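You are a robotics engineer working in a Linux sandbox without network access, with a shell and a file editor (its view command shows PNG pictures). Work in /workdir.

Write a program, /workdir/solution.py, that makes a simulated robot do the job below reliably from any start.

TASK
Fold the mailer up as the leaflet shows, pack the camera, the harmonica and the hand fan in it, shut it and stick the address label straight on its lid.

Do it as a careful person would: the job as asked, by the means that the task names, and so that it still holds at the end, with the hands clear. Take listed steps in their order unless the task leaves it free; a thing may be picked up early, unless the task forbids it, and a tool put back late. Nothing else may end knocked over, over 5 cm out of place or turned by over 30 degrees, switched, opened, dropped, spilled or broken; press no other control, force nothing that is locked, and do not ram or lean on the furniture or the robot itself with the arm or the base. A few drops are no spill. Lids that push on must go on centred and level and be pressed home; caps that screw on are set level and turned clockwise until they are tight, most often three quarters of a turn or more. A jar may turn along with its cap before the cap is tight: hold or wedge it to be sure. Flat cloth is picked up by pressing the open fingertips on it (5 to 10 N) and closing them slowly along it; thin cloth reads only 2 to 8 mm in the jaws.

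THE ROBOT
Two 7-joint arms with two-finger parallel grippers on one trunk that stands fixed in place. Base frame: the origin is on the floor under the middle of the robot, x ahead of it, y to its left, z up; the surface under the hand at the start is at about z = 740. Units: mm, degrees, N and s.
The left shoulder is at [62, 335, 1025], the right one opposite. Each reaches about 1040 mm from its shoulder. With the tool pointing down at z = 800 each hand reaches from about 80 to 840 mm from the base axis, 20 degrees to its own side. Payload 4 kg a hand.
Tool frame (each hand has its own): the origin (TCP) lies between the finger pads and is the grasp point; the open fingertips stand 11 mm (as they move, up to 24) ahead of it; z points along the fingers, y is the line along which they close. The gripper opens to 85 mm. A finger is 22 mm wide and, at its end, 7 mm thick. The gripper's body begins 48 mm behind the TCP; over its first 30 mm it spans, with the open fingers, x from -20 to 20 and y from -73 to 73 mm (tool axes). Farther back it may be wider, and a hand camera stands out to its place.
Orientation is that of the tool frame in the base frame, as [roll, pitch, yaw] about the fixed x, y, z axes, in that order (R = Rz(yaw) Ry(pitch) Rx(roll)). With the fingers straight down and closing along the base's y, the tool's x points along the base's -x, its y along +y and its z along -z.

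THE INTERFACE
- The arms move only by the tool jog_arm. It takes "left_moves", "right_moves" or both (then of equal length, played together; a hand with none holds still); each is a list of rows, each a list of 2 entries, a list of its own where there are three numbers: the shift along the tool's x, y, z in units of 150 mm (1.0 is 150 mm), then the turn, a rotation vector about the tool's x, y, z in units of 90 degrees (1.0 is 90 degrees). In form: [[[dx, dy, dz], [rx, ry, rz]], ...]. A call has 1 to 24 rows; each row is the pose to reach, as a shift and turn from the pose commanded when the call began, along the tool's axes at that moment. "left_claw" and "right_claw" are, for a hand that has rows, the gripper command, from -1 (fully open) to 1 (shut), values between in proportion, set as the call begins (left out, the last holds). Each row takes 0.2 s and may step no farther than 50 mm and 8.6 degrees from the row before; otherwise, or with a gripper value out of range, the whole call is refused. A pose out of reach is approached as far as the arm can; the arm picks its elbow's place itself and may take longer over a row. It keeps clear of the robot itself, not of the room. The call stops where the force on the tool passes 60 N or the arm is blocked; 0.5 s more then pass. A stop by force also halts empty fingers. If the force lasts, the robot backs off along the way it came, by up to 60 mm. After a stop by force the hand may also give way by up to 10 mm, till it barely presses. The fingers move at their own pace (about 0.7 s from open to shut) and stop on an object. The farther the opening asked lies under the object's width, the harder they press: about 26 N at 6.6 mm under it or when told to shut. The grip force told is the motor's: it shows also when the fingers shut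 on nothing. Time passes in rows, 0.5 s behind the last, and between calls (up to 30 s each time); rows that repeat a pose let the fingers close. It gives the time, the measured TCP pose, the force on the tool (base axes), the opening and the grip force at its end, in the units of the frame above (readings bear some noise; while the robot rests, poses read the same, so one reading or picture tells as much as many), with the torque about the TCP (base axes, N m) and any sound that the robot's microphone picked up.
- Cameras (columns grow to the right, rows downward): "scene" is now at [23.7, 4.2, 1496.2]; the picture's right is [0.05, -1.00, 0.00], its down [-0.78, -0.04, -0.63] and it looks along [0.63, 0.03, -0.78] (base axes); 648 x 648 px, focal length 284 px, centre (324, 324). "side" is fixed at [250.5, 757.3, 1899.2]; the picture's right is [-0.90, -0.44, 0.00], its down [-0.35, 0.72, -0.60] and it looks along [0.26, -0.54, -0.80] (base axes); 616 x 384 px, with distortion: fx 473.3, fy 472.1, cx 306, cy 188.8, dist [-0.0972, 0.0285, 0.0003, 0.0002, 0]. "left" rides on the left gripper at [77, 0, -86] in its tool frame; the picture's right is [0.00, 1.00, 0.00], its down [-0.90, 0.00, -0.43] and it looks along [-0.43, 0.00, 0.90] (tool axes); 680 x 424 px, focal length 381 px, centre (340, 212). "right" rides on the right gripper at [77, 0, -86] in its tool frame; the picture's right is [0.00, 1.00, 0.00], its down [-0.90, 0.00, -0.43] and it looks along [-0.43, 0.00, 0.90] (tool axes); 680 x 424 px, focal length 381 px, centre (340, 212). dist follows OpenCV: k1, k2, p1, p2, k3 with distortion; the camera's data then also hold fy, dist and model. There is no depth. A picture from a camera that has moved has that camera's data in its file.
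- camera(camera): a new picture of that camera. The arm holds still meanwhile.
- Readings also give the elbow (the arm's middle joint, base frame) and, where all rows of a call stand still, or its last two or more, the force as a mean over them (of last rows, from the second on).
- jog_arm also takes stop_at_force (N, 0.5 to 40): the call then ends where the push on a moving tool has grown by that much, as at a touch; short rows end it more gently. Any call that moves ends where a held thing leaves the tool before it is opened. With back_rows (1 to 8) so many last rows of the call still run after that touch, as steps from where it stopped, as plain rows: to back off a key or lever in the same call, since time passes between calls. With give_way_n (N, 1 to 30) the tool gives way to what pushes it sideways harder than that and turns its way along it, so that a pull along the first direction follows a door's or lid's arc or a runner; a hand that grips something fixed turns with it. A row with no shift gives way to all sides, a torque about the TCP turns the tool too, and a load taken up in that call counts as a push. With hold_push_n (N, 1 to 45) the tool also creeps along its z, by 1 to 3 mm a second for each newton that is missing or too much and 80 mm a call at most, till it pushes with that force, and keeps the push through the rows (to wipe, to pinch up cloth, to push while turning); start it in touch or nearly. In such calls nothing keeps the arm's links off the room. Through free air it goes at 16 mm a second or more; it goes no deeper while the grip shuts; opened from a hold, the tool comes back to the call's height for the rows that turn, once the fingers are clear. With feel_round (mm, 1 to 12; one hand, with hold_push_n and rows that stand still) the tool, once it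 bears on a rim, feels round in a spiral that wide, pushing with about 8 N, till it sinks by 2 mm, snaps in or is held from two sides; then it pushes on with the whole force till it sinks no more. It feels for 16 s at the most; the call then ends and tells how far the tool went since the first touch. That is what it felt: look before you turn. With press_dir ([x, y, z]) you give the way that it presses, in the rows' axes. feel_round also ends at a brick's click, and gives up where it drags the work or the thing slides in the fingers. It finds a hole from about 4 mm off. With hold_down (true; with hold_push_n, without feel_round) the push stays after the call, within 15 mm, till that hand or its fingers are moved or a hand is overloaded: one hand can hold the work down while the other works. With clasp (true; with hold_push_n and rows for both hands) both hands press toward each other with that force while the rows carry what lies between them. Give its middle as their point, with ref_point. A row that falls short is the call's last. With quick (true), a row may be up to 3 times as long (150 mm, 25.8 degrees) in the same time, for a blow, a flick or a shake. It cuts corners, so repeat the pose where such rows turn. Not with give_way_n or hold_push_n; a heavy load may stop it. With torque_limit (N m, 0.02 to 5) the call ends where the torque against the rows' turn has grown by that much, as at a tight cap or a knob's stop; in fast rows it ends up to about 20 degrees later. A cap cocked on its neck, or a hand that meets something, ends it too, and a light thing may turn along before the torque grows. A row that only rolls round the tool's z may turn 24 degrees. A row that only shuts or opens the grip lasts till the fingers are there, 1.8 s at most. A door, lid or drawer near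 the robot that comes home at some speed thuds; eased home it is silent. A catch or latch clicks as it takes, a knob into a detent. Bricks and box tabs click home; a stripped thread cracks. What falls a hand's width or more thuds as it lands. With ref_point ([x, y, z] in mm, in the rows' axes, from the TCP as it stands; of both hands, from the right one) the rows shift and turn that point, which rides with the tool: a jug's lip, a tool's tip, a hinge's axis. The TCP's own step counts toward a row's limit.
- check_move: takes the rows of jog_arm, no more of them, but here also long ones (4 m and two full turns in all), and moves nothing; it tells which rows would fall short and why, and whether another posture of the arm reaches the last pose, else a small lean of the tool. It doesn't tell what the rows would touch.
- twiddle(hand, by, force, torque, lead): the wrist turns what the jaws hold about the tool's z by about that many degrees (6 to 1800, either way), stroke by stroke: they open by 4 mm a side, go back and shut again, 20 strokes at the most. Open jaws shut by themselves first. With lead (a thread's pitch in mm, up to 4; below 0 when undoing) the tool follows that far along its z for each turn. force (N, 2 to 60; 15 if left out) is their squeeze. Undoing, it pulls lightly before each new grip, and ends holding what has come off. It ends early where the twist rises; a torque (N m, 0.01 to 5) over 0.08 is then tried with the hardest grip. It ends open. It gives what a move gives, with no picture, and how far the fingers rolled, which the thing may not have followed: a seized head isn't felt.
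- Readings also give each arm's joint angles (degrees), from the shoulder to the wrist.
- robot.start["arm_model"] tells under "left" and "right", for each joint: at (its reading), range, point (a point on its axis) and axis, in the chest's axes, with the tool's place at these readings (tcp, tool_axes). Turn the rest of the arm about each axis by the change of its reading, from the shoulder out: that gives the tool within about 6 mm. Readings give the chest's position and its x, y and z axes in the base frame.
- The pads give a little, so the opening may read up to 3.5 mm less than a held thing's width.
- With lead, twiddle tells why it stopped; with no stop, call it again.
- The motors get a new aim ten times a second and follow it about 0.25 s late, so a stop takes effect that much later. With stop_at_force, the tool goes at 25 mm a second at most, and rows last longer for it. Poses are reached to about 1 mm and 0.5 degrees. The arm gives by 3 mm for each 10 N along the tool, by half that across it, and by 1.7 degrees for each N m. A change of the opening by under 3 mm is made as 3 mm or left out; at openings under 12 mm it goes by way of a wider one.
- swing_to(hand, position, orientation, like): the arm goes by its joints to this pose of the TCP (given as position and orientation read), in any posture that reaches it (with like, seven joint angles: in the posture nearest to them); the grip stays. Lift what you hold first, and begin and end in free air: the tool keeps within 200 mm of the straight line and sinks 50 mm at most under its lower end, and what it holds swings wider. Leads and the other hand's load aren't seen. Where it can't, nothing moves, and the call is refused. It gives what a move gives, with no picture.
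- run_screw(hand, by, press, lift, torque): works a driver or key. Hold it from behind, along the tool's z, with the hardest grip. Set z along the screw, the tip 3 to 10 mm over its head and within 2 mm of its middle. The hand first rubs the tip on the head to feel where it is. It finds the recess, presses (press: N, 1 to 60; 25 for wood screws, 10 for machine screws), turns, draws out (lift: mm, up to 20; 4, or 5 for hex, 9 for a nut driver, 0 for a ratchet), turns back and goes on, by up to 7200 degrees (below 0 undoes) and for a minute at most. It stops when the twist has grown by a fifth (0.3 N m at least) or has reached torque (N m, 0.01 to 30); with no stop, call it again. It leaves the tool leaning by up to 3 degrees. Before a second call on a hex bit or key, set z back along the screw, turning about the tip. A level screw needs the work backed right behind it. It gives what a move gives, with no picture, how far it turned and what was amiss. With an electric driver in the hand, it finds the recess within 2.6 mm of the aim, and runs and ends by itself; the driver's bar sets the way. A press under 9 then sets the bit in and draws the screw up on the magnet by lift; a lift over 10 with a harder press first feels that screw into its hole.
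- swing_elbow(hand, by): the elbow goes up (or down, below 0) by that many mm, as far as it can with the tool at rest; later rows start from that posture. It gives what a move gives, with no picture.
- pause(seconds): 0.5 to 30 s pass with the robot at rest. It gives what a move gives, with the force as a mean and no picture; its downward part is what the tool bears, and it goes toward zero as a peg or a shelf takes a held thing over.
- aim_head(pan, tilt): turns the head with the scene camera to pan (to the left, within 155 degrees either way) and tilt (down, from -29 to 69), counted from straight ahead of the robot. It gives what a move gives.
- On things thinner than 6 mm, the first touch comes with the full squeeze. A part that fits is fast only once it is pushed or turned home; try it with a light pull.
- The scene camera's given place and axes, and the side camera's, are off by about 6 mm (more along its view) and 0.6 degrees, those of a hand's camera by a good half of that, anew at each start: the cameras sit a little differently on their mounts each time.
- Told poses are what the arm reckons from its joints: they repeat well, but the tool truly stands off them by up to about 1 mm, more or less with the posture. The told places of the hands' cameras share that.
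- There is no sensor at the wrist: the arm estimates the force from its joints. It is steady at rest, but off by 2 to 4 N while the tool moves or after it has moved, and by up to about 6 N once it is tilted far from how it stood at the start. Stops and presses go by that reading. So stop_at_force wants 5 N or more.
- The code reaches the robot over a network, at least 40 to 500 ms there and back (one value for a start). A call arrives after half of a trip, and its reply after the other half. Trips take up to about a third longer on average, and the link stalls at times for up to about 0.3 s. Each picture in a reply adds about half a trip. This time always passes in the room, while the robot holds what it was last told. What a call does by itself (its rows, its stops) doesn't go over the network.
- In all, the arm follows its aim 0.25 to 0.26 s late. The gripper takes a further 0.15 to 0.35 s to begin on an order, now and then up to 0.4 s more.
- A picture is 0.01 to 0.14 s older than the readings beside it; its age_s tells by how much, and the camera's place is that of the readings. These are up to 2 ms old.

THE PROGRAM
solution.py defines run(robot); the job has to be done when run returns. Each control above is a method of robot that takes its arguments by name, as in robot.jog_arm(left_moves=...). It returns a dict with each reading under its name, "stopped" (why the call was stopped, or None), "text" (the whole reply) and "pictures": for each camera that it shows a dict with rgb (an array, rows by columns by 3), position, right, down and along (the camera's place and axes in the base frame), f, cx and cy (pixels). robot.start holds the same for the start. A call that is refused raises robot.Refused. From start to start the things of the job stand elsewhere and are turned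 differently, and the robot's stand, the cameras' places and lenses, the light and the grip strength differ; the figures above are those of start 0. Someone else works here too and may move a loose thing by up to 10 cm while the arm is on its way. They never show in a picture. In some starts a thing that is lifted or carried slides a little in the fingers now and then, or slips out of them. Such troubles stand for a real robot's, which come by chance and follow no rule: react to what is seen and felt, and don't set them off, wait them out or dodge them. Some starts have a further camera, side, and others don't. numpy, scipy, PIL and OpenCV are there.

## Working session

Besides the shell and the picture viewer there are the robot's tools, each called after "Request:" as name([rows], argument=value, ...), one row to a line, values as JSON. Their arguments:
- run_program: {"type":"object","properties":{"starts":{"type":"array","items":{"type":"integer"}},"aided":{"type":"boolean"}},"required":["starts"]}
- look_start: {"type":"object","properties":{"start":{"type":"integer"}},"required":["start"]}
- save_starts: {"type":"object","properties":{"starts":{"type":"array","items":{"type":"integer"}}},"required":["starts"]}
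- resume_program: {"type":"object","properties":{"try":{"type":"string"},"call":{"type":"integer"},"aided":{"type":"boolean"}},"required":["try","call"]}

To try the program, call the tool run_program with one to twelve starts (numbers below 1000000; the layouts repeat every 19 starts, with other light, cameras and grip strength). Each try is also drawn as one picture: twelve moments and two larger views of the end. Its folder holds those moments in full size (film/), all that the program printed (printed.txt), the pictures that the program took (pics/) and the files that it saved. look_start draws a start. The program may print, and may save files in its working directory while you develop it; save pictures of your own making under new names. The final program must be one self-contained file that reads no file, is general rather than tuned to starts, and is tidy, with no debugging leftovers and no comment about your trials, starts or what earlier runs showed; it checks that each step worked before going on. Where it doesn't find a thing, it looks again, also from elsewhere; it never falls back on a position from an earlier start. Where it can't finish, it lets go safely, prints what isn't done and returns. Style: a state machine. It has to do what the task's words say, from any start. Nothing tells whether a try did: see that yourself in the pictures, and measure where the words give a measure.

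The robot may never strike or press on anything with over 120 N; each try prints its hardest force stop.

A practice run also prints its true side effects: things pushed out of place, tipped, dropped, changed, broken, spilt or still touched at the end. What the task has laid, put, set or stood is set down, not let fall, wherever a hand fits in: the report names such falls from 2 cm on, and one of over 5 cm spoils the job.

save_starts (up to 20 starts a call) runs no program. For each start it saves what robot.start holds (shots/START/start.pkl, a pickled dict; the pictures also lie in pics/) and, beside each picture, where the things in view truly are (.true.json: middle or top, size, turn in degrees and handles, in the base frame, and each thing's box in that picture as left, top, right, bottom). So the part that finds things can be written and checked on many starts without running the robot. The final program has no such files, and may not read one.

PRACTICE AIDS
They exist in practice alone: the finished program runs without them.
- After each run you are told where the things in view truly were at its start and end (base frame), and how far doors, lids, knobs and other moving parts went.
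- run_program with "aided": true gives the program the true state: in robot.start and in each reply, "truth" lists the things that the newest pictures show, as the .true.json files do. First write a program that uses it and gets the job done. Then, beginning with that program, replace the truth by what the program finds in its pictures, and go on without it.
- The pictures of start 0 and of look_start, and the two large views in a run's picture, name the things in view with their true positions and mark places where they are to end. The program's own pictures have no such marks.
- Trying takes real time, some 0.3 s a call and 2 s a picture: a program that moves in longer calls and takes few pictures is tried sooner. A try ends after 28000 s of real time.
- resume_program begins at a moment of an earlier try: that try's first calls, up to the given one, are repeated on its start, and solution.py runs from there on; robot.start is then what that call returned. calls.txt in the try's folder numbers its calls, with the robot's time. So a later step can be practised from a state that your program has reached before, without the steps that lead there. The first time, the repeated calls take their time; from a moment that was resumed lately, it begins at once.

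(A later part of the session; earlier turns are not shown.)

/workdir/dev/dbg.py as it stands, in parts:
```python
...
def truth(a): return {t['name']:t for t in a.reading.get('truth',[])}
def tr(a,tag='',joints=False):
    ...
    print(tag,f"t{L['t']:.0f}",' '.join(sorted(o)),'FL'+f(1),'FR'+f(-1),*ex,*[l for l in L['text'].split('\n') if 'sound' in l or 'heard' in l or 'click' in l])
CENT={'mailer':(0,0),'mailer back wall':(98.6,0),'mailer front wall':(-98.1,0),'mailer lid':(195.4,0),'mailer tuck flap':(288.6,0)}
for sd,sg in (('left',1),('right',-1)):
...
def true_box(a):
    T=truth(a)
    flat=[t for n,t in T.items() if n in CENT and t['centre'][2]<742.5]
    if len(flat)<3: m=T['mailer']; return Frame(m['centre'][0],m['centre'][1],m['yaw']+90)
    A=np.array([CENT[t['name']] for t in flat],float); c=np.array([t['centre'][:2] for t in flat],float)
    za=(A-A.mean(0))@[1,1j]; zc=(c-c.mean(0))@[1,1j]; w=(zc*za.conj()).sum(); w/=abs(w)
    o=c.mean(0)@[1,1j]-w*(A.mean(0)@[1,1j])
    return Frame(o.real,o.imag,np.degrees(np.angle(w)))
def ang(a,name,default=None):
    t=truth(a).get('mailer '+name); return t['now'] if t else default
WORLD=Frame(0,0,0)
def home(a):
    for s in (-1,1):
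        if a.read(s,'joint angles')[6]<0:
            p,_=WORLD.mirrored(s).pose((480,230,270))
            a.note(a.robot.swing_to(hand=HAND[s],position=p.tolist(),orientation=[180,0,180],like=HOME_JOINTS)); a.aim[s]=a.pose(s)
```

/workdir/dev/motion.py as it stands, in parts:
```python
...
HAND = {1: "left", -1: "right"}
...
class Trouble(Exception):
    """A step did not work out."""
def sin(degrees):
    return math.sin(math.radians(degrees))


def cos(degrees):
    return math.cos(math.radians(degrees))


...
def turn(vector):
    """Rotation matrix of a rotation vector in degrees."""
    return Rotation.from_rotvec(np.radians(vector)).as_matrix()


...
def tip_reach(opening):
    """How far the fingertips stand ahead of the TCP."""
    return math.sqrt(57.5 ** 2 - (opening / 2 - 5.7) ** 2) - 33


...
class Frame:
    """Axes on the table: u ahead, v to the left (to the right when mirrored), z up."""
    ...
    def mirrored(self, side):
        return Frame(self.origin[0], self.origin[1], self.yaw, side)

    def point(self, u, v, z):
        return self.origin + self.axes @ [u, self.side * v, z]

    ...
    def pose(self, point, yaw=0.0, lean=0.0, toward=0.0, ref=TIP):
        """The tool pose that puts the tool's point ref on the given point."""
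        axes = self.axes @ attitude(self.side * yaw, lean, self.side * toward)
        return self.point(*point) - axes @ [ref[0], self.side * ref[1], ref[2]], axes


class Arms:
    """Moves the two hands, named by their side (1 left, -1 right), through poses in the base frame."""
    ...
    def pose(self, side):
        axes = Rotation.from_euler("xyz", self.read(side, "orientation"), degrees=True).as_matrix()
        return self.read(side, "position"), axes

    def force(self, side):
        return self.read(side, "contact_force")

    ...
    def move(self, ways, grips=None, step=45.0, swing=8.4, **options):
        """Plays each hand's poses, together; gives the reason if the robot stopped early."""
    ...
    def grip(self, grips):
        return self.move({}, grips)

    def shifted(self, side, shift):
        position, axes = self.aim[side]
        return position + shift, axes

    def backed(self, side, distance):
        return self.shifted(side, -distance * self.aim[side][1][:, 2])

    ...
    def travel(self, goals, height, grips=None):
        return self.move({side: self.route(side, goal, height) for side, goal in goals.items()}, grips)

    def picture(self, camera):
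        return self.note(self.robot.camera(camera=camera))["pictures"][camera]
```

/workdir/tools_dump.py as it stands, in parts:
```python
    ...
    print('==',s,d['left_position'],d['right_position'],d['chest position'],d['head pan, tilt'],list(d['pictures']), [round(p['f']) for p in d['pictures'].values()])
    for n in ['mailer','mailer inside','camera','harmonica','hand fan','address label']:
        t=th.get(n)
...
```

View /workdir/runs/018_start18/film.png

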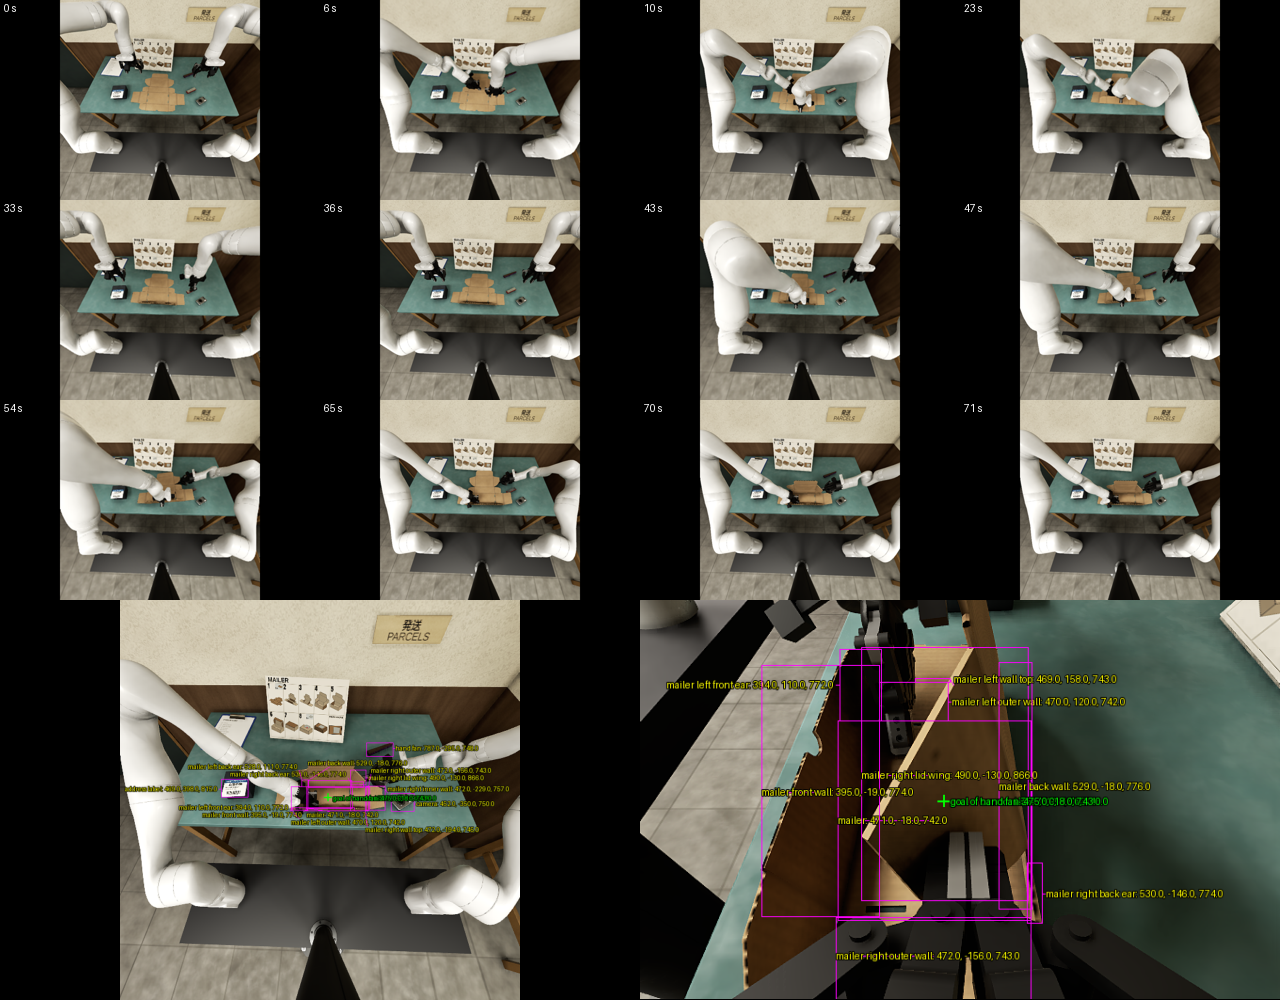

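```bash
cd /workdir && cat > dev/e7.py <<'EOF'
SHOULDER={1:np.array([62,335,1025.]),-1:np.array([62,-335,1025.])}
def span(side,pose): return np.linalg.norm(pose[0]-309.5*pose[1][:,2]-SHOULDER[side])
def ease(a,s,want=(0,0,0)):
    lat=a.force(s)-want; lat[2]=0
    a.move({s:[a.shifted(s,0.5*lat)]},step=4)
def front_wall(a,box):
    W=38; V=35
    def arc(F,phi,r,lean,dz=0):
        return F.pose((-64-r*cos(phi)-1.5*sin(phi),V,1.5+r*sin(phi)-1.5*cos(phi)+dz),270,lean,180,(0,-W/2,tip_reach(W)))
    s=min(HAND,key=lambda s:abs(span(s,arc(box.mirrored(s),40,63,25))-430))
    F=box.mirrored(s)
    away=-90+max(0,-s*box.yaw)
    hold=lambda z:F.pose((25,V-10,z),-180+away+90,42,away)
    a.travel({-s:hold(30),s:arc(F,0,73,6.5,30)},120,{s:W,-s:0}); a.picture('scene'); tr(a,'above')
    a.move({-s:[hold(8),hold(-12)],s:[arc(F,0,73,6.5,6),arc(F,0,73,6.5,-4)]},step=6)
    ease(a,-s,F.axes@[5,0,0]); tr(a,'eased')
    a.move({s:[arc(F,0,56.5,6.5,-4),arc(F,0,56.5,6.5),arc(F,6,56.5,6.5)]},step=3); tr(a,'6')
    a.move({s:[arc(F,*k) for k in ((14,56.5,7),(22,56.5,10),(30,57,16),(40,58,25))]},step=5); tr(a,'40')
    if ang(a,'front wall',30)<15: raise Trouble('slip')
    a.move({s:[arc(F,*k) for k in ((50,60,30),(60,59,30),(70,56,30))]},step=8); tr(a,'70')
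    a.move({s:[arc(F,p,55,25) for p in range(80,145,8)]}); tr(a,'144')
    a.move({s:[arc(F,p,55,25) for p in range(134,60,-10)]+[arc(F,70,100,15)]}); tr(a,'rel')
    a.move({-s:[hold(10),hold(90)]})
def park(a,sides=HAND,grips=None,h=150): a.travel({s:WORLD.mirrored(s).pose((450,300,260)) for s in sides},h,grips)
def pinch_front(F,v,theta,depth=26,side=0):
    r=67.5-depth
    p,R=F.pose((-64,v,1.5+r),90,side,90)
    T=turn(F.axes@[0,theta-90,0]); o=F.point(-64,v,1.5)
    return o+T@(p-o),T@R
def rolled(F,pose,v,deg):
    R=turn(F.axes@[-deg*F.side,0,0]); o=F.point(0,v,0); return o+R@(pose[0]-o),R@pose[1]
def place(a,C):
    park(a,grips={1:50}); a.picture('scene'); tr(a,'parked')
    box=true_box(a); th=ang(a,'front wall',70)
    a.travel({1:pinch_front(box,0,th,-15)},130); a.move({1:[pinch_front(box,0,th)]},step=15); a.grip({1:0}); tr(a,'pinched')
    up=np.array([0,0,3.]); g=pinch_front(C,0,th)
    a.move({1:[a.shifted(1,up),(g[0]+up,g[1]),g]},step=12,swing=3); tr(a,'moved')
def back_wall(a,C):
    g=a.aim[1]; F=C.mirrored(-1)
    def back(th,r=126,v=88,off=9):
        lean=np.interp(th,[13,60,90,125,140],[65,68,60,45,38]); toward=np.interp(th,[13,60,90,125,140],[90,72,65,70,80])
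        return F.pose((64+r*cos(th)+off*sin(th),v,1.5+r*sin(th)-off*cos(th)),90,lean,toward)
    a.move({1:[rolled(C,g,247,5),rolled(C,g,247,11)]},step=12)
    a.travel({-1:back(12,v=175)},120,{-1:0})
    a.move({-1:[back(12)]},step=20); tr(a,'under')
    a.move({1:[rolled(C,g,247,5),g]},step=12); tr(a,'lowered')
    a.grip({1:40}); a.move({1:[a.backed(1,55)]})
    hold=lambda z:F.pose((-25,-40,z),0,36,-95)
    a.travel({1:hold(40)},100,{1:0}); a.move({1:[hold(15),hold(-7)]},step=6); ease(a,1); a.picture('scene'); tr(a,'held')
    a.move({-1:[back(t) for t in range(20,61,8)]}); tr(a,'60')
    a.move({-1:[back(t) for t in range(68,109,8)]}); tr(a,'108',1)
    a.move({-1:[back(t) for t in range(100,50,-8)]}); tr(a,'relaxed')
    hold2=lambda z:F.pose((-15,-160,z),0,40,-95)
    a.move({1:[hold(10),hold(45),hold2(45),hold2(12)]}); a.move({1:[hold2(-2)]},step=5); a.picture('scene'); tr(a,'held2',1)
    a.move({-1:[back(t) for t in range(60,125,8)]}); tr(a,'124')
    a.move({-1:[back(t) for t in (132,140,146)]}); tr(a,'146',1); a.picture('scene')
    a.move({-1:[back(t) for t in range(138,60,-8)]+[back(62,v=190)],1:[a.aim[1]]*9+[hold2(10),hold2(60)]}); tr(a,'done')
def hold_front(a,F,theta):
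    H=F.mirrored(-F.side); s=H.side
    a.travel({s:pinch_front(H,50,theta,-15,30)},130,{s:40}); a.move({s:[pinch_front(H,50,theta,26,30)]},step=15); a.grip({s:0})
    a.move({s:[pinch_front(H,50,90,26,30)]},swing=5)
def let_go(a,s):
    a.grip({s:45}); a.move({s:[a.backed(s,60)]})
def ears(a,F,thb):
    s=F.side
    def orbit(end,theta,e,rho=44,h=38,out=0):
        n=rho*sin(e)-cos(e)*(1.5+out)-11*np.clip(cos(e)*4,-1,1); v=100+rho*cos(e)+sin(e)*(1.5+out)+7.3*np.clip(sin(e)*4,-1,1)
        lean=np.interp(e,[30,120],[50,5]) if end>0 else 8
        return F.pose((end*(64+h*cos(theta)-n*sin(theta)),v,1.5+h*sin(theta)+n*cos(theta)),0,lean,90)
    p=orbit(1,thb,-8,out=8); pre=(p[0]-45*p[1][:,2],p[1])
    a.travel({s:pre},170,{s:0}); a.move({s:[p]},step=20); a.picture('scene'); tr(a,'back ear start',1)
    a.move({s:[orbit(1,thb,e) for e in range(0,156,11)]}); tr(a,'back ear 154',1)
    a.move({s:[orbit(1,thb,e) for e in range(140,70,-14)]}); a.move({s:[a.shifted(s,[0,0,60])]}); tr(a,'rel')
    a.travel({s:orbit(-1,90,-8,out=8)},100); tr(a,'front ear start')
    a.move({s:[orbit(-1,90,e) for e in range(0,156,11)]}); tr(a,'front ear 154',1)
    a.move({s:[orbit(-1,90,e) for e in range(140,70,-14)]}); a.move({s:[a.shifted(s,[0,0,70])]}); a.picture(HAND[s]); tr(a,'rel')
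def run(robot):
    a=Arms(robot); box=true_box(a); home(a)
    front_wall(a,box)
    C=Frame(470,5,0)
    place(a,C); back_wall(a,C)
    park(a,h=200); a.picture('scene'); tr(a,'parked'); print(truth(a).get('harmonica'))
    thb=ang(a,'back wall',72); C=true_box(a)
    hold_front(a,C,ang(a,'front wall',70)); tr(a,'hold front',1)
    ears(a,C,thb)
EOF
cat dev/motion.py dev/dbg.py dev/e7.py > solution.py
```

```text
(no output)
```

Request:
run_program(starts=[18], aided=true)

```text
start 18: the program ran to its end; ended at 116 s after 55 calls; force stops 1, the hardest at 60 N; side effects: none; picture: runs/019_start18/film.png
truly, at the start (base frame, mm): mailer middle [478.0, 45.0, 741.0], turned -92.0 degrees; camera middle [452.0, -350.0, 750.0], turned 123.0 degrees; mailer inside top [482.0, 45.0, 743.0], turned -92.0 degrees; harmonica middle [566.0, -276.0, 749.0], turned -61.0 degrees; hand fan middle [787.0, -295.0, 748.0], turned 117.0 degrees; address label middle [469.0, 398.0, 815.0], turned -85.0 degrees; mailer left wall top middle [485.0, 220.0, 741.0], turned to 0.0 degrees (shut 90.0, open 0.0); mailer left outer wall middle [484.0, 183.0, 741.0], turned to 0.0 degrees (shut 90.0, open 0.0); mailer left inner wall middle [487.0, 258.0, 741.0], turned to 0.0 degrees (shut 90.0, open 0.0); mailer right inner wall middle [470.0, -168.0, 741.0], turned to 0.0 degrees (shut 90.0, open 0.0); mailer left back ear middle [580.0, 170.0, 741.0], turned to 0.0 degrees (shut 90.0, open 0.0); mailer right wall top middle [471.0, -131.0, 741.0], turned to 0.0 degrees (shut 90.0, open 0.0); mailer left front ear middle [386.0, 177.0, 741.0], turned to -0.0 degrees (shut 90.0, open 0.0); label feeder middle [507.0, 401.0, 777.0], turned -85.0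 degrees; mailer right outer wall middle [473.0, -93.0, 741.0], turned to 0.0 degrees (shut 90.0, open 0.0); mailer back wall middle [577.0, 41.0, 741.0], turned to -0.0 degrees (shut 90.0, open 0.0)
truly, at the end (base frame, mm): mailer middle [542.0, 46.0, 742.0], turned -91.0 degrees; camera middle [452.0, -350.0, 750.0], turned 123.0 degrees; mailer inside top [546.0, 46.0, 743.0], turned -91.0 degrees; harmonica middle [566.0, -276.0, 749.0], turned -61.0 degrees; address label middle [469.0, 398.0, 815.0], turned -85.0 degrees; mailer front wall middle [445.0, 48.0, 751.0], turned to 16.4 degrees (shut 90.0, open 0.0); mailer right front ear middle [443.0, -81.0, 751.0], turned to 0.0 degrees (shut 90.0, open 0.0); mailer right outer wall middle [539.0, -92.0, 742.0], turned to 0.0 degrees (shut 90.0, open 0.0); mailer right wall top middle [538.0, -130.0, 742.0], turned to 0.0 degrees (shut 90.0, open 0.0); mailer left outer wall middle [545.0, 184.0, 742.0], turned to 0.0 degrees (shut 90.0, open 0.0); mailer left front ear middle [449.0, 177.0, 750.0], turned to -0.8 degrees (shut 90.0, open 0.0); mailer left wall top middle [546.0, 221.0, 742.0], turned to -0.0 degrees (shut 90.0, open 0.0); mailer right inner wall middle [537.0, -167.0, 742.0], turned to 0.0 degrees (shut 90.0, open 0.0); mailer left inner wall middle [547.0, 259.0, 742.0], turned to -0.0 degrees (shut 90.0, open 0.0); mailer back wall middle [640.0, 43.0, 742.0], turned to -0.1 degrees (shut 90.0, open 0.0); mailer right back ear middle [636.0, -85.0, 742.0], turned to 0.0 degrees (shut 90.0, open 0.0)
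truly, parts that move: mailer left wall top turns from 90 (shut) to 0 (open) degrees: 0 at the start, 0 to 0 on the way, -0 at the end; mailer left outer wall turns from 90 (shut) to 0 (open) degrees: 0 at the start, 0 to 0 on the way, 0 at the end; mailer left inner wall turns from 90 (shut) to 0 (open) degrees: 0 at the start, 0 to 0 on the way, -0 at the end; mailer right inner wall turns from 90 (shut) to 0 (open) degrees: 0 at the start, 0 to 0 on the way, 0 at the end; mailer left back ear turns from 90 (shut) to 0 (open) degrees: 0 at the start, 0 to 0.1 on the way, 0.1 at the end; mailer right wall top turns from 90 (shut) to 0 (open) degrees: 0 at the start, 0 to 0 on the way, 0 at the end; mailer left front ear turns from 90 (shut) to 0 (open) degrees: -0 at the start, -0.8 to -0 on the way, -0.8 at the end; mailer right outer wall turns from 90 (shut) to 0 (open) degrees: 0 at the start, 0 to 0 on the way, 0 at the end
it at 60 N (the readings are from
144 t23 M[542,45,741]y-1t0 fwall=62 FL[0,0,2] FR[-5,0,0] left OFF 19mm 2deg
rel t26 M[542,45,741]y-1t0 fwall=31 FL[-1,1,2] FR[-1,0,-1] left OFF 19mm 2deg
parked t36 M[542,45,742]y-1t0 FL[-1,1,-1] FR[-1,1,0] left OFF 11mm 1deg r[-13,14,-22,95,5,71,170]
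pinched t43 M[542,45,742]y-1t0 fwall=31 FL[-1,1,-1] FR[0,-1,0] left OFF 17mm 2deg r[-13,14,-22,95,5,71,170]
moved t46 M[542,45,742]y-1t0 fwall=31 FL[1,1,1] FR[0,-1,0] left OFF 16mm 1deg r[-13,14,-22,95,5,71,170]
under t54 M[542,45,742]y-1t0 fwall=31 FL[-2,2,-1] FR[-1,-5,3] left OFF 16mm 1deg
lowered t56 M[542,45,742]y-1t0 fwall=31 FL[-2,2,0] FR[-1,-4,1] left OFF 16mm 2deg
held t66 M[542,45,743]y-1t1 fwall=6 FL[-1,0,3] FR[-1,-3,0] left OFF 18mm 2deg
60 t68 M[542,45,743]y-1t1 fwall=6 FL[-2,0,3] FR[-1,-4,2] left OFF 18mm 2deg
108 t70 M[542,45,743]y-1t1 fwall=6 FL[-1,0,3] FR[-1,-2,1] left OFF 17mm 2deg l[-18,58,-46,118,37,3,135] r[-8,51,-14,84,-39,70,109]
relaxed t72 M[542,45,743]y-1t1 fwall=6 FL[-1,1,3] FR[-3,-3,1] left OFF 17mm 2deg
held2 t75 M[542,46,742]y-1t0 fwall=12 FL[-3,0,2] FR[0,-3,0] left OFF 16mm 2deg l[-45,68,-59,117,40,19,152] r[-12,73,-19,57,-44,81,112]
124 t78 M[542,46,742]y-1t0 fwall=12 FL[-2,0,1] FR[0,-1,1] left OFF 16mm 1deg
146 t79 M[542,46,742]y-1t0 fwall=12 FL[-2,0,2] FR[0,-3,2] left OFF 16mm 1deg l[-45,68,-59,117,40,19,152] r[-5,39,-17,112,-45,40,120]
done t83 M[542,46,742]y-1t0 fwall=16 FL[-1,0,-2] FR[-1,-3,0] left OFF 15mm 1deg
parked t87 M[542,46,742]y-1t0 FL[-1,0,0] FR[-1,0,1] left OFF 12mm 2deg r[-15,14,-25,95,6,71,169]
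{'name': 'harmonica', 'centre': [566.0, -276.0, 749.0], 'size': [102.0, 28.0, 19.0], 'yaw': -61.0, 'tilt': 0, 'foot_top_z': [740.0, 759.0]}
hold front t96 M[542,46,742]y-1t0 fwall=16 FL[-1,0,0] FR[0,-2,0] left OFF 12mm 2deg l[-47,30,-77,93,29,79,146] r[5,44,-23,106,-30,22,95]
back ear start t100 M[542,46,742]y-1t0 fwall=16 FL[-1,2,0] FR[0,-1,1] left OFF 17mm 2deg l[-37,89,-80,68,35,61,169] r[5,44,-23,106,-32,22,96]
back ear 154 t104 M[542,46,742]y-1t0 fwall=16 FL[-1,1,-1] FR[0,-2,0] left OFF 18mm 2deg l[-7,59,-56,77,47,64,129] r[5,44,-23,106,-32,22,96]
rel t107 M[542,46,742]y-1t0 fwall=16 FL[-1,0,-1] FR[-1,-1,0] left OFF 17mm 2deg
front ear start t109 M[542,46,742]y-1t0 fwall=16 FL[-1,1,0] FR[-1,-1,0] left OFF 14mm 2deg
front ear 154 t113 M[542,46,742]y-1t0 fwall=16 FL[0,-1,1] FR[0,-2,0] left OFF 16mm 2deg l[-13,54,-58,96,49,52,120] r[5,44,-23,106,-31,22,96]
rel t116 M[542,46,742]y-1t0 fwall=16 FL[-1,1,-1] FR[-1,-1,0] left OFF 16mm 2deg
```

```bash
cd /workdir; cat dev/motion.py; cat dev/dbg.py
```

```text
import math

import cv2
import numpy as np
from scipy.spatial.transform import Rotation

TABLE = 740.0
HAND = {1: "left", -1: "right"}
DOWN = np.diag([-1.0, 1.0, -1.0])
HOME_JOINTS = [5.0, 30.0, -30.0, 75.0, 15.0, 80.0, 145.0]


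class Trouble(Exception):
    """A step did not work out."""


def sin(degrees):
    return math.sin(math.radians(degrees))


def cos(degrees):
    return math.cos(math.radians(degrees))


def wrap(degrees, period=360.0):
    return (degrees + period / 2) % period - period / 2


def turn(vector):
    """Rotation matrix of a rotation vector in degrees."""
    return Rotation.from_rotvec(np.radians(vector)).as_matrix()


def attitude(yaw, lean=0.0, toward=0.0):
    """Fingers down and turned by yaw, then the wrist leant toward an azimuth."""
    return turn([-lean * sin(toward), lean * cos(toward), 0]) @ turn([0, 0, yaw]) @ DOWN


def split_attitude(axes, side):
    """Yaw, within the range of that arm's wrist, and the lean as a rotation vector."""
    back = -axes[:, 2]
    across = math.hypot(back[0], back[1])
    tilt = np.array([-back[1], back[0], 0]) * math.degrees(math.atan2(across, back[2])) / max(across, 1e-9)
    flat = turn(-tilt) @ axes @ DOWN
    yaw = math.degrees(math.atan2(flat[1, 0], flat[0, 0]))
    return side * ((side * yaw + 45) % 360 - 45), tilt


def tip_reach(opening):
    """How far the fingertips stand ahead of the TCP."""
    return math.sqrt(57.5 ** 2 - (opening / 2 - 5.7) ** 2) - 33


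TIP = (0.0, 0.0, tip_reach(0))


class Frame:
    """Axes on the table: u ahead, v to the left (to the right when mirrored), z up."""

    def __init__(self, x, y, yaw, side=1):
        self.origin = np.array([x, y, TABLE])
        self.yaw = yaw
        self.side = side
        self.axes = turn([0, 0, yaw])

    def mirrored(self, side):
        return Frame(self.origin[0], self.origin[1], self.yaw, side)

    def point(self, u, v, z):
        return self.origin + self.axes @ [u, self.side * v, z]

    def local(self, point):
        return (np.asarray(point) - self.origin) @ self.axes * [1, self.side, 1]

    def pose(self, point, yaw=0.0, lean=0.0, toward=0.0, ref=TIP):
        """The tool pose that puts the tool's point ref on the given point."""
        axes = self.axes @ attitude(self.side * yaw, lean, self.side * toward)
        return self.point(*point) - axes @ [ref[0], self.side * ref[1], ref[2]], axes


class Arms:
    """Moves the two hands, named by their side (1 left, -1 right), through poses in the base frame."""

    def __init__(self, robot):
        self.robot = robot
        self.reading = robot.start
        self.aim = {side: self.pose(side) for side in HAND}

    def read(self, side, what):
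        return np.array(self.reading[f"{HAND[side]}_{what}"], float)

    def pose(self, side):
        axes = Rotation.from_euler("xyz", self.read(side, "orientation"), degrees=True).as_matrix()
        return self.read(side, "position"), axes

    def force(self, side):
        return self.read(side, "contact_force")

    def opening(self, side):
        return float(self.read(side, "grip_width"))

    def note(self, reply):
        self.reading = {**self.reading, **reply}
        return reply

    def steps(self, side, way, step, swing):
        poses = []
        start, axes = self.aim[side]
        for goal, goal_axes in way:
            spin = Rotation.from_matrix(axes.T @ goal_axes).as_rotvec(degrees=True)
            count = max(1, math.ceil(max(np.linalg.norm(goal - start) / step, np.linalg.norm(spin) / swing)))
            poses += [(start + (goal - start) * i / count, axes @ turn(spin * i / count)) for i in range(1, count + 1)]
            start, axes = goal, goal_axes
        return poses

    def rows(self, side, poses):
        start, axes = self.aim[side]
        return [[((p - start) @ axes / 150).tolist(),
                 (Rotation.from_matrix(axes.T @ r).as_rotvec(degrees=True) / 90).tolist()] for p, r in poses]

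    def move(self, ways, grips=None, step=45.0, swing=8.4, **options):
        """Plays each hand's poses, together; gives the reason if the robot stopped early."""
        grips = grips or {}
        paths = {side: self.steps(side, ways.get(side) or [self.aim[side]], step, swing) for side in {*ways, *grips}}
        length = max(map(len, paths.values()))
        for first in range(0, length, 24):
            call, ends = dict(options), {}
            for side, path in paths.items():
                part = (path + path[-1:] * length)[first:min(first + 24, length)]
                call[HAND[side] + "_moves"] = self.rows(side, part)
                ends[side] = part[-1]
                if side in grips and first == 0:
                    call[HAND[side] + "_claw"] = float(np.clip(1 - grips[side] / 42.5, -1, 1))
            stopped = self.note(self.robot.jog_arm(**call))["stopped"]
            if stopped:
                self.aim.update({side: self.pose(side) for side in paths})
                return stopped
            self.aim.update(ends)
        return None

    def grip(self, grips):
        return self.move({}, grips)

    def shifted(self, side, shift):
        position, axes = self.aim[side]
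        return position + shift, axes

    def backed(self, side, distance):
        return self.shifted(side, -distance * self.aim[side][1][:, 2])

    def route(self, side, goal, height):
        """Up to a height over the table, across while turning, and down to the goal."""
        start, axes = self.aim[side]
        a, b = (np.array([p[0], p[1], max(p[2], TABLE + height)]) for p in (start, goal[0]))
        (yaw_a, tilt_a), (yaw_b, tilt_b) = split_attitude(axes, side), split_attitude(goal[1], side)
        spin = math.hypot(yaw_b - yaw_a, np.linalg.norm(tilt_b - tilt_a))
        count = max(1, math.ceil(max(np.linalg.norm(b - a) / 44, spin / 8)))
        way = [(a + (b - a) * k, turn(tilt_a + (tilt_b - tilt_a) * k) @ attitude(yaw_a + (yaw_b - yaw_a) * k))
               for k in np.linspace(0, 1, count + 1)]
        return way + [goal]

    def travel(self, goals, height, grips=None):
        return self.move({side: self.route(side, goal, height) for side, goal in goals.items()}, grips)

    def picture(self, camera):
        return self.note(self.robot.camera(camera=camera))["pictures"][camera]


# ---- development helpers
SH={'mailer ':'','left ':'L','right ':'R','front ':'f','back ':'b','inner wall':'in','outer wall':'out','wall top':'top','lid wing':'wing','tuck flap':'tuck'}
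def truth(a): return {t['name']:t for t in a.reading.get('truth',[])}
def tr(a,tag='',joints=False):
    o=[]
    for n,t in truth(a).items():
        if n=='mailer': o.append(f"M{[int(c) for c in t['centre']]}y{t['yaw']+90:.0f}t{t['tilt']}".replace(' ',''))
        elif 'now' in t:
            for k,v in SH.items(): n=n.replace(k,v)
            if abs(t['now'])>1.6: o.append(f"{n}={t['now']:.0f}")
    L=a.reading
    f=lambda s:str([int(round(x)) for x in a.force(s)]).replace(' ','')
    ex=[]
    for s in HAND:
        e=np.linalg.norm(a.pose(s)[0]-a.aim[s][0]); r=np.degrees(Rotation.from_matrix(a.pose(s)[1].T@a.aim[s][1]).magnitude())
        if e>3+0.5*np.linalg.norm(a.force(s)) or r>3: ex.append(f'{HAND[s]} OFF {e:.0f}mm {r:.0f}deg')
        q=a.read(s,'joint angles'); m=np.minimum(q-[-175,-126,-175,2,-175,-117,-175],[175,126,175,145,175,117,175]-q)
        if joints or m.min()<6: ex.append(HAND[s][0]+str([int(x) for x in q]).replace(' ',''))
    if L['stopped']: ex.append('STOP '+L['stopped'][:100])
    print(tag,f"t{L['t']:.0f}",' '.join(sorted(o)),'FL'+f(1),'FR'+f(-1),*ex,*[l for l in L['text'].split('\n') if 'sound' in l or 'heard' in l or 'click' in l])
CENT={'mailer':(0,0),'mailer back wall':(98.6,0),'mailer front wall':(-98.1,0),'mailer lid':(195.4,0),'mailer tuck flap':(288.6,0)}
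for sd,sg in (('left',1),('right',-1)):
    for n,(u,v) in {'back ear':(97.2,128.9),'front ear':(-97.2,128.9),'inner wall':(0,213.2),'lid wing':(196,118.4),'outer wall':(0,137.9),'wall top':(0,175.9)}.items(): CENT[f'mailer {sd} {n}']=(u,sg*v)
def true_box(a):
    T=truth(a)
    flat=[t for n,t in T.items() if n in CENT and t['centre'][2]<742.5]
    if len(flat)<3: m=T['mailer']; return Frame(m['centre'][0],m['centre'][1],m['yaw']+90)
    A=np.array([CENT[t['name']] for t in flat],float); c=np.array([t['centre'][:2] for t in flat],float)
    za=(A-A.mean(0))@[1,1j]; zc=(c-c.mean(0))@[1,1j]; w=(zc*za.conj()).sum(); w/=abs(w)
    o=c.mean(0)@[1,1j]-w*(A.mean(0)@[1,1j])
    return Frame(o.real,o.imag,np.degrees(np.angle(w)))
def ang(a,name,default=None):
    t=truth(a).get('mailer '+name); return t['now'] if t else default
WORLD=Frame(0,0,0)
def home(a):
    for s in (-1,1):
        if a.read(s,'joint angles')[6]<0:
            p,_=WORLD.mirrored(s).pose((480,230,270))
            a.note(a.robot.swing_to(hand=HAND[s],position=p.tolist(),orientation=[180,0,180],like=HOME_JOINTS)); a.aim[s]=a.pose(s)
```

```bash
cd /workdir; cat dev/e7.py; head -c 5000 runs/019_start18/printed.txt
```

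```text
SHOULDER={1:np.array([62,335,1025.]),-1:np.array([62,-335,1025.])}
def span(side,pose): return np.linalg.norm(pose[0]-309.5*pose[1][:,2]-SHOULDER[side])
def ease(a,s,want=(0,0,0)):
    lat=a.force(s)-want; lat[2]=0
    a.move({s:[a.shifted(s,0.5*lat)]},step=4)
def front_wall(a,box):
    W=38; V=35
    def arc(F,phi,r,lean,dz=0):
        return F.pose((-64-r*cos(phi)-1.5*sin(phi),V,1.5+r*sin(phi)-1.5*cos(phi)+dz),270,lean,180,(0,-W/2,tip_reach(W)))
    s=min(HAND,key=lambda s:abs(span(s,arc(box.mirrored(s),40,63,25))-430))
    F=box.mirrored(s)
    away=-90+max(0,-s*box.yaw)
    hold=lambda z:F.pose((25,V-10,z),-180+away+90,42,away)
    a.travel({-s:hold(30),s:arc(F,0,73,6.5,30)},120,{s:W,-s:0}); a.picture('scene'); tr(a,'above')
    a.move({-s:[hold(8),hold(-12)],s:[arc(F,0,73,6.5,6),arc(F,0,73,6.5,-4)]},step=6)
    ease(a,-s,F.axes@[5,0,0]); tr(a,'eased')
    a.move({s:[arc(F,0,56.5,6.5,-4),arc(F,0,56.5,6.5),arc(F,6,56.5,6.5)]},step=3); tr(a,'6')
    a.move({s:[arc(F,*k) for k in ((14,56.5,7),(22,56.5,10),(30,57,16),(40,58,25))]},step=5); tr(a,'40')
    if ang(a,'front wall',30)<15: raise Trouble('slip')
    a.move({s:[arc(F,*k) for k in ((50,60,30),(60,59,30),(70,56,30))]},step=8); tr(a,'70')
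    a.move({s:[arc(F,p,55,25) for p in range(80,145,8)]}); tr(a,'144')
    a.move({s:[arc(F,p,55,25) for p in range(134,60,-10)]+[arc(F,70,100,15)]}); tr(a,'rel')
    a.move({-s:[hold(10),hold(90)]})
def park(a,sides=HAND,grips=None,h=150): a.travel({s:WORLD.mirrored(s).pose((450,300,260)) for s in sides},h,grips)
def pinch_front(F,v,theta,depth=26,side=0):
    r=67.5-depth
    p,R=F.pose((-64,v,1.5+r),90,side,90)
    T=turn(F.axes@[0,theta-90,0]); o=F.point(-64,v,1.5)
    return o+T@(p-o),T@R
def rolled(F,pose,v,deg):
    R=turn(F.axes@[-deg*F.side,0,0]); o=F.point(0,v,0); return o+R@(pose[0]-o),R@pose[1]
def place(a,C):
    park(a,grips={1:50}); a.picture('scene'); tr(a,'parked')
    box=true_box(a); th=ang(a,'front wall',70)
    a.travel({1:pinch_front(box,0,th,-15)},130); a.move({1:[pinch_front(box,0,th)]},step=15); a.grip({1:0}); tr(a,'pinched')
    up=np.array([0,0,3.]); g=pinch_front(C,0,th)
    a.move({1:[a.shifted(1,up),(g[0]+up,g[1]),g]},step=12,swing=3); tr(a,'moved')
def back_wall(a,C):
    g=a.aim[1]; F=C.mirrored(-1)
    def back(th,r=126,v=88,off=9):
        lean=np.interp(th,[13,60,90,125,140],[65,68,60,45,38]); toward=np.interp(th,[13,60,90,125,140],[90,72,65,70,80])
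        return F.pose((64+r*cos(th)+off*sin(th),v,1.5+r*sin(th)-off*cos(th)),90,lean,toward)
    a.move({1:[rolled(C,g,247,5),rolled(C,g,247,11)]},step=12)
    a.travel({-1:back(12,v=175)},120,{-1:0})
    a.move({-1:[back(12)]},step=20); tr(a,'under')
    a.move({1:[rolled(C,g,247,5),g]},step=12); tr(a,'lowered')
    a.grip({1:40}); a.move({1:[a.backed(1,55)]})
    hold=lambda z:F.pose((-25,-40,z),0,36,-95)
    a.travel({1:hold(40)},100,{1:0}); a.move({1:[hold(15),hold(-7)]},step=6); ease(a,1); a.picture('scene'); tr(a,'held')
    a.move({-1:[back(t) for t in range(20,61,8)]}); tr(a,'60')
    a.move({-1:[back(t) for t in range(68,109,8)]}); tr(a,'108',1)
    a.move({-1:[back(t) for t in range(100,50,-8)]}); tr(a,'relaxed')
    hold2=lambda z:F.pose((-15,-160,z),0,40,-95)
    a.move({1:[hold(10),hold(45),hold2(45),hold2(12)]}); a.move({1:[hold2(-2)]},step=5); a.picture('scene'); tr(a,'held2',1)
    a.move({-1:[back(t) for t in range(60,125,8)]}); tr(a,'124')
    a.move({-1:[back(t) for t in (132,140,146)]}); tr(a,'146',1); a.picture('scene')
    a.move({-1:[back(t) for t in range(138,60,-8)]+[back(62,v=190)],1:[a.aim[1]]*9+[hold2(10),hold2(60)]}); tr(a,'done')
def hold_front(a,F,theta):
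    H=F.mirrored(-F.side); s=H.side
    a.travel({s:pinch_front(H,50,theta,-15,30)},130,{s:40}); a.move({s:[pinch_front(H,50,theta,26,30)]},step=15); a.grip({s:0})
    a.move({s:[pinch_front(H,50,90,26,30)]},swing=5)
def let_go(a,s):
    a.grip({s:45}); a.move({s:[a.backed(s,60)]})
def ears(a,F,thb):
    s=F.side
    def orbit(end,theta,e,rho=44,h=38,out=0):
        n=rho*sin(e)-cos(e)*(1.5+out)-11*np.clip(cos(e)*4,-1,1); v=100+rho*cos(e)+sin(e)*(1.5+out)+7.3*np.clip(sin(e)*4,-1,1)
        lean=np.interp(e,[30,120],[50,5]) if end>0 else 8
        return F.pose((end*(64+h*cos(theta)-n*sin(theta)),v,1.5+h*sin(theta)+n*cos(theta)),0,lean,90)
    p=orbit(1,thb,-8,out=8); pre=(p[0]-45*p[1][:,2],p[1])
    a.travel({s:pre},170,{s:0}); a.move({s:[p]},step=20); a.picture('scene'); tr(a,'back ear start',1)
    a.move({s:[orbit(1,thb,e) for e in range(0,156,11)]}); tr(a,'back ear 154',1)
    a.move({s:[orbit(1,thb,e) for e in range(140,70,-14)]}); a.move({s:[a.shifted(s,[0,0,60])]}); tr(a,'rel')
    a.travel({s:orbit(-1,90,-8,out=8)},100); tr(a,'front ear start')
    a.move({s:[orbit(-1,90,e) for e in range(0,156,11)]}); tr(a,'front ear 154',1)
    a.move({s:[orbit(-1,90,e) for e in range(140,70,-14)]}); a.move({s:[a.shifted(s,[0,0,70])]}); a.picture(HAND[s]); tr(a,'rel')
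def run(robot):
    a=Arms(robot); box=true_box(a); home(a)
    front_wall(a,box)
    C=Frame(470,5,0)
    place(a,C); back_wall(a,C)
    park(a,h=200); a.picture('scene'); tr(a,'parked'); print(truth(a).get('harmonica'))
    thb=ang(a,'back wall',72); C=true_box(a)
    hold_front(a,C,ang(a,'front wall',70)); tr(a,'hold front',1)
    ears(a,C,thb)
above t10 M[478,45,741]y-2t0 FL[-2,0,0] FR[-1,-2,1]
eased t14 M[478,44,741]y-2t0 FL[4,-2,29] FR[-2,-2,9] left OFF 18mm 1deg
6 t16 M[478,44,741]y-2t0 fwall=4 FL[4,-2,30] FR[-14,3,0] left OFF 18mm 1deg
40 t19 M[479,44,741]y-2t0 fwall=33 FL[4,-2,30] FR[-14,0,3] left OFF 18mm 1deg
70 t21 M[483,44,743]y-2t1 fwall=59 FL[-2,0,3] FR[-3,-1,0] left OFF 20mm 2deg STOP stopped in row 6 (right hand): the force on the tool passed its limit at 60 N (the readings are from
144 t23 M[542,45,741]y-1t0 fwall=62 FL[0,0,2] FR[-5,0,0] left OFF 19mm 2deg
rel t26 M[542,45,741]y-1t0 fwall=31 FL[-1,1,2] FR[-1,0,-1] left OFF 19mm 2deg
parked t36 M[542,45,742]y-1t0 FL[-1,1,-1] FR[-1,1,0] left OFF 11mm 1deg r[-13,14,-22,95,5,71,170]
pinched t43 M[542,45,742]y-1t0 fwall=31 FL[-1,1,-1] FR[0,-1,0] left OFF 17mm 2deg r[-13,14,-22,95,5,71,170]
moved t46 M[542,45,742]y-1t0 fwall=31 FL[1,1,1] FR[0,-1,0] left OFF 16mm 1deg r[-13,14,-22,95,5,71,170]
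under t54 M[542,45,742]y-1t0 fwall=31 FL[-2,2,-1] FR[-1,-5,3] left OFF 16mm 1deg
lowered t56 M[542,45,742]y-1t0 fwall=31 FL[-2,2,0] FR[-1,-4,1] left OFF 16mm 2deg
held t66 M[542,45,743]y-1t1 fwall=6 FL[-1,0,3] FR[-1,-3,0] left OFF 18mm 2deg
60 t68 M[542,45,743]y-1t1 fwall=6 FL[-2,0,3] FR[-1,-4,2] left OFF 18mm 2deg
108 t70 M[542,45,743]y-1t1 fwall=6 FL[-1,0,3] FR[-1,-2,1] left OFF 17mm 2deg l[-18,58,-46,118,37,3,135] r[-8,51,-14,84,-39,70,109]
relaxed t72 M[542,45,743]y-1t1 fwall=6 FL[-1,1,3] FR[-3,-3,1] left OFF 17mm 2deg
held2 t75 M[542,46,742]y-1t0 fwall=12 FL[-3,0,2] FR[0,-3,0] left OFF 16mm 2deg l[-45,68,-59,117,40,19,152] r[-12,73,-19,57,-44,81,112]
124 t78 M[542,46,742]y-1t0 fwall=12 FL[-2,0,1] FR[0,-1,1] left OFF 16mm 1deg
146 t79 M[542,46,742]y-1t0 fwall=12 FL[-2,0,2] FR[0,-3,2] left OFF 16mm 1deg l[-45,68,-59,117,40,19,152] r[-5,39,-17,112,-45,40,120]
done t83 M[542,46,742]y-1t0 fwall=16 FL[-1,0,-2] FR[-1,-3,0] left OFF 15mm 1deg
parked t87 M[542,46,742]y-1t0 FL[-1,0,0] FR[-1,0,1] left OFF 12mm 2deg r[-15,14,-25,95,6,71,169]
{'name': 'harmonica', 'centre': [566.0, -276.0, 749.0], 'size': [102.0, 28.0, 19.0], 'yaw': -61.0, 'tilt': 0, 'foot_top_z': [740.0, 759.0]}
hold front t96 M[542,46,742]y-1t0 fwall=16 FL[-1,0,0] FR[0,-2,0] left OFF 12mm 2deg l[-47,30,-77,93,29,79,146] r[5,44,-23,106,-30,22,95]
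back ear start t100 M[542,46,742]y-1t0 fwall=16 FL[-1,2,0] FR[0,-1,1] left OFF 17mm 2deg l[-37,89,-80,68,35,61,169] r[5,44,-23,106,-32,22,96]
back ear 154 t104 M[542,46,742]y-1t0 fwall=16 FL[-1,1,-1] FR[0,-2,0] left OFF 18mm 2deg l[-7,59,-56,77,47,64,129] r[5,44,-23,106,-32,22,96]
rel t107 M[542,46,742]y-1t0 fwall=16 FL[-1,0,-1] FR[-1,-1,0] left OFF 17mm 2deg
front ear start t109 M[542,46,742]y-1t0 fwall=16 FL[-1,1,0] FR[-1,-1,0] left OFF 14mm 2deg
front ear 154 t113 M[542,46,742]y-1t0 fwall=16 FL[0,-1,1] FR[0,-2,0] left OFF 16mm 2deg l[-13,54,-58,96,49,52,120] r[5,44,-23,106,-31,22,96]
rel t116 M[542,46,742]y-1t0 fwall=16 FL[-1,1,-1] FR[-1,-1,0] left OFF 16mm 2deg
```

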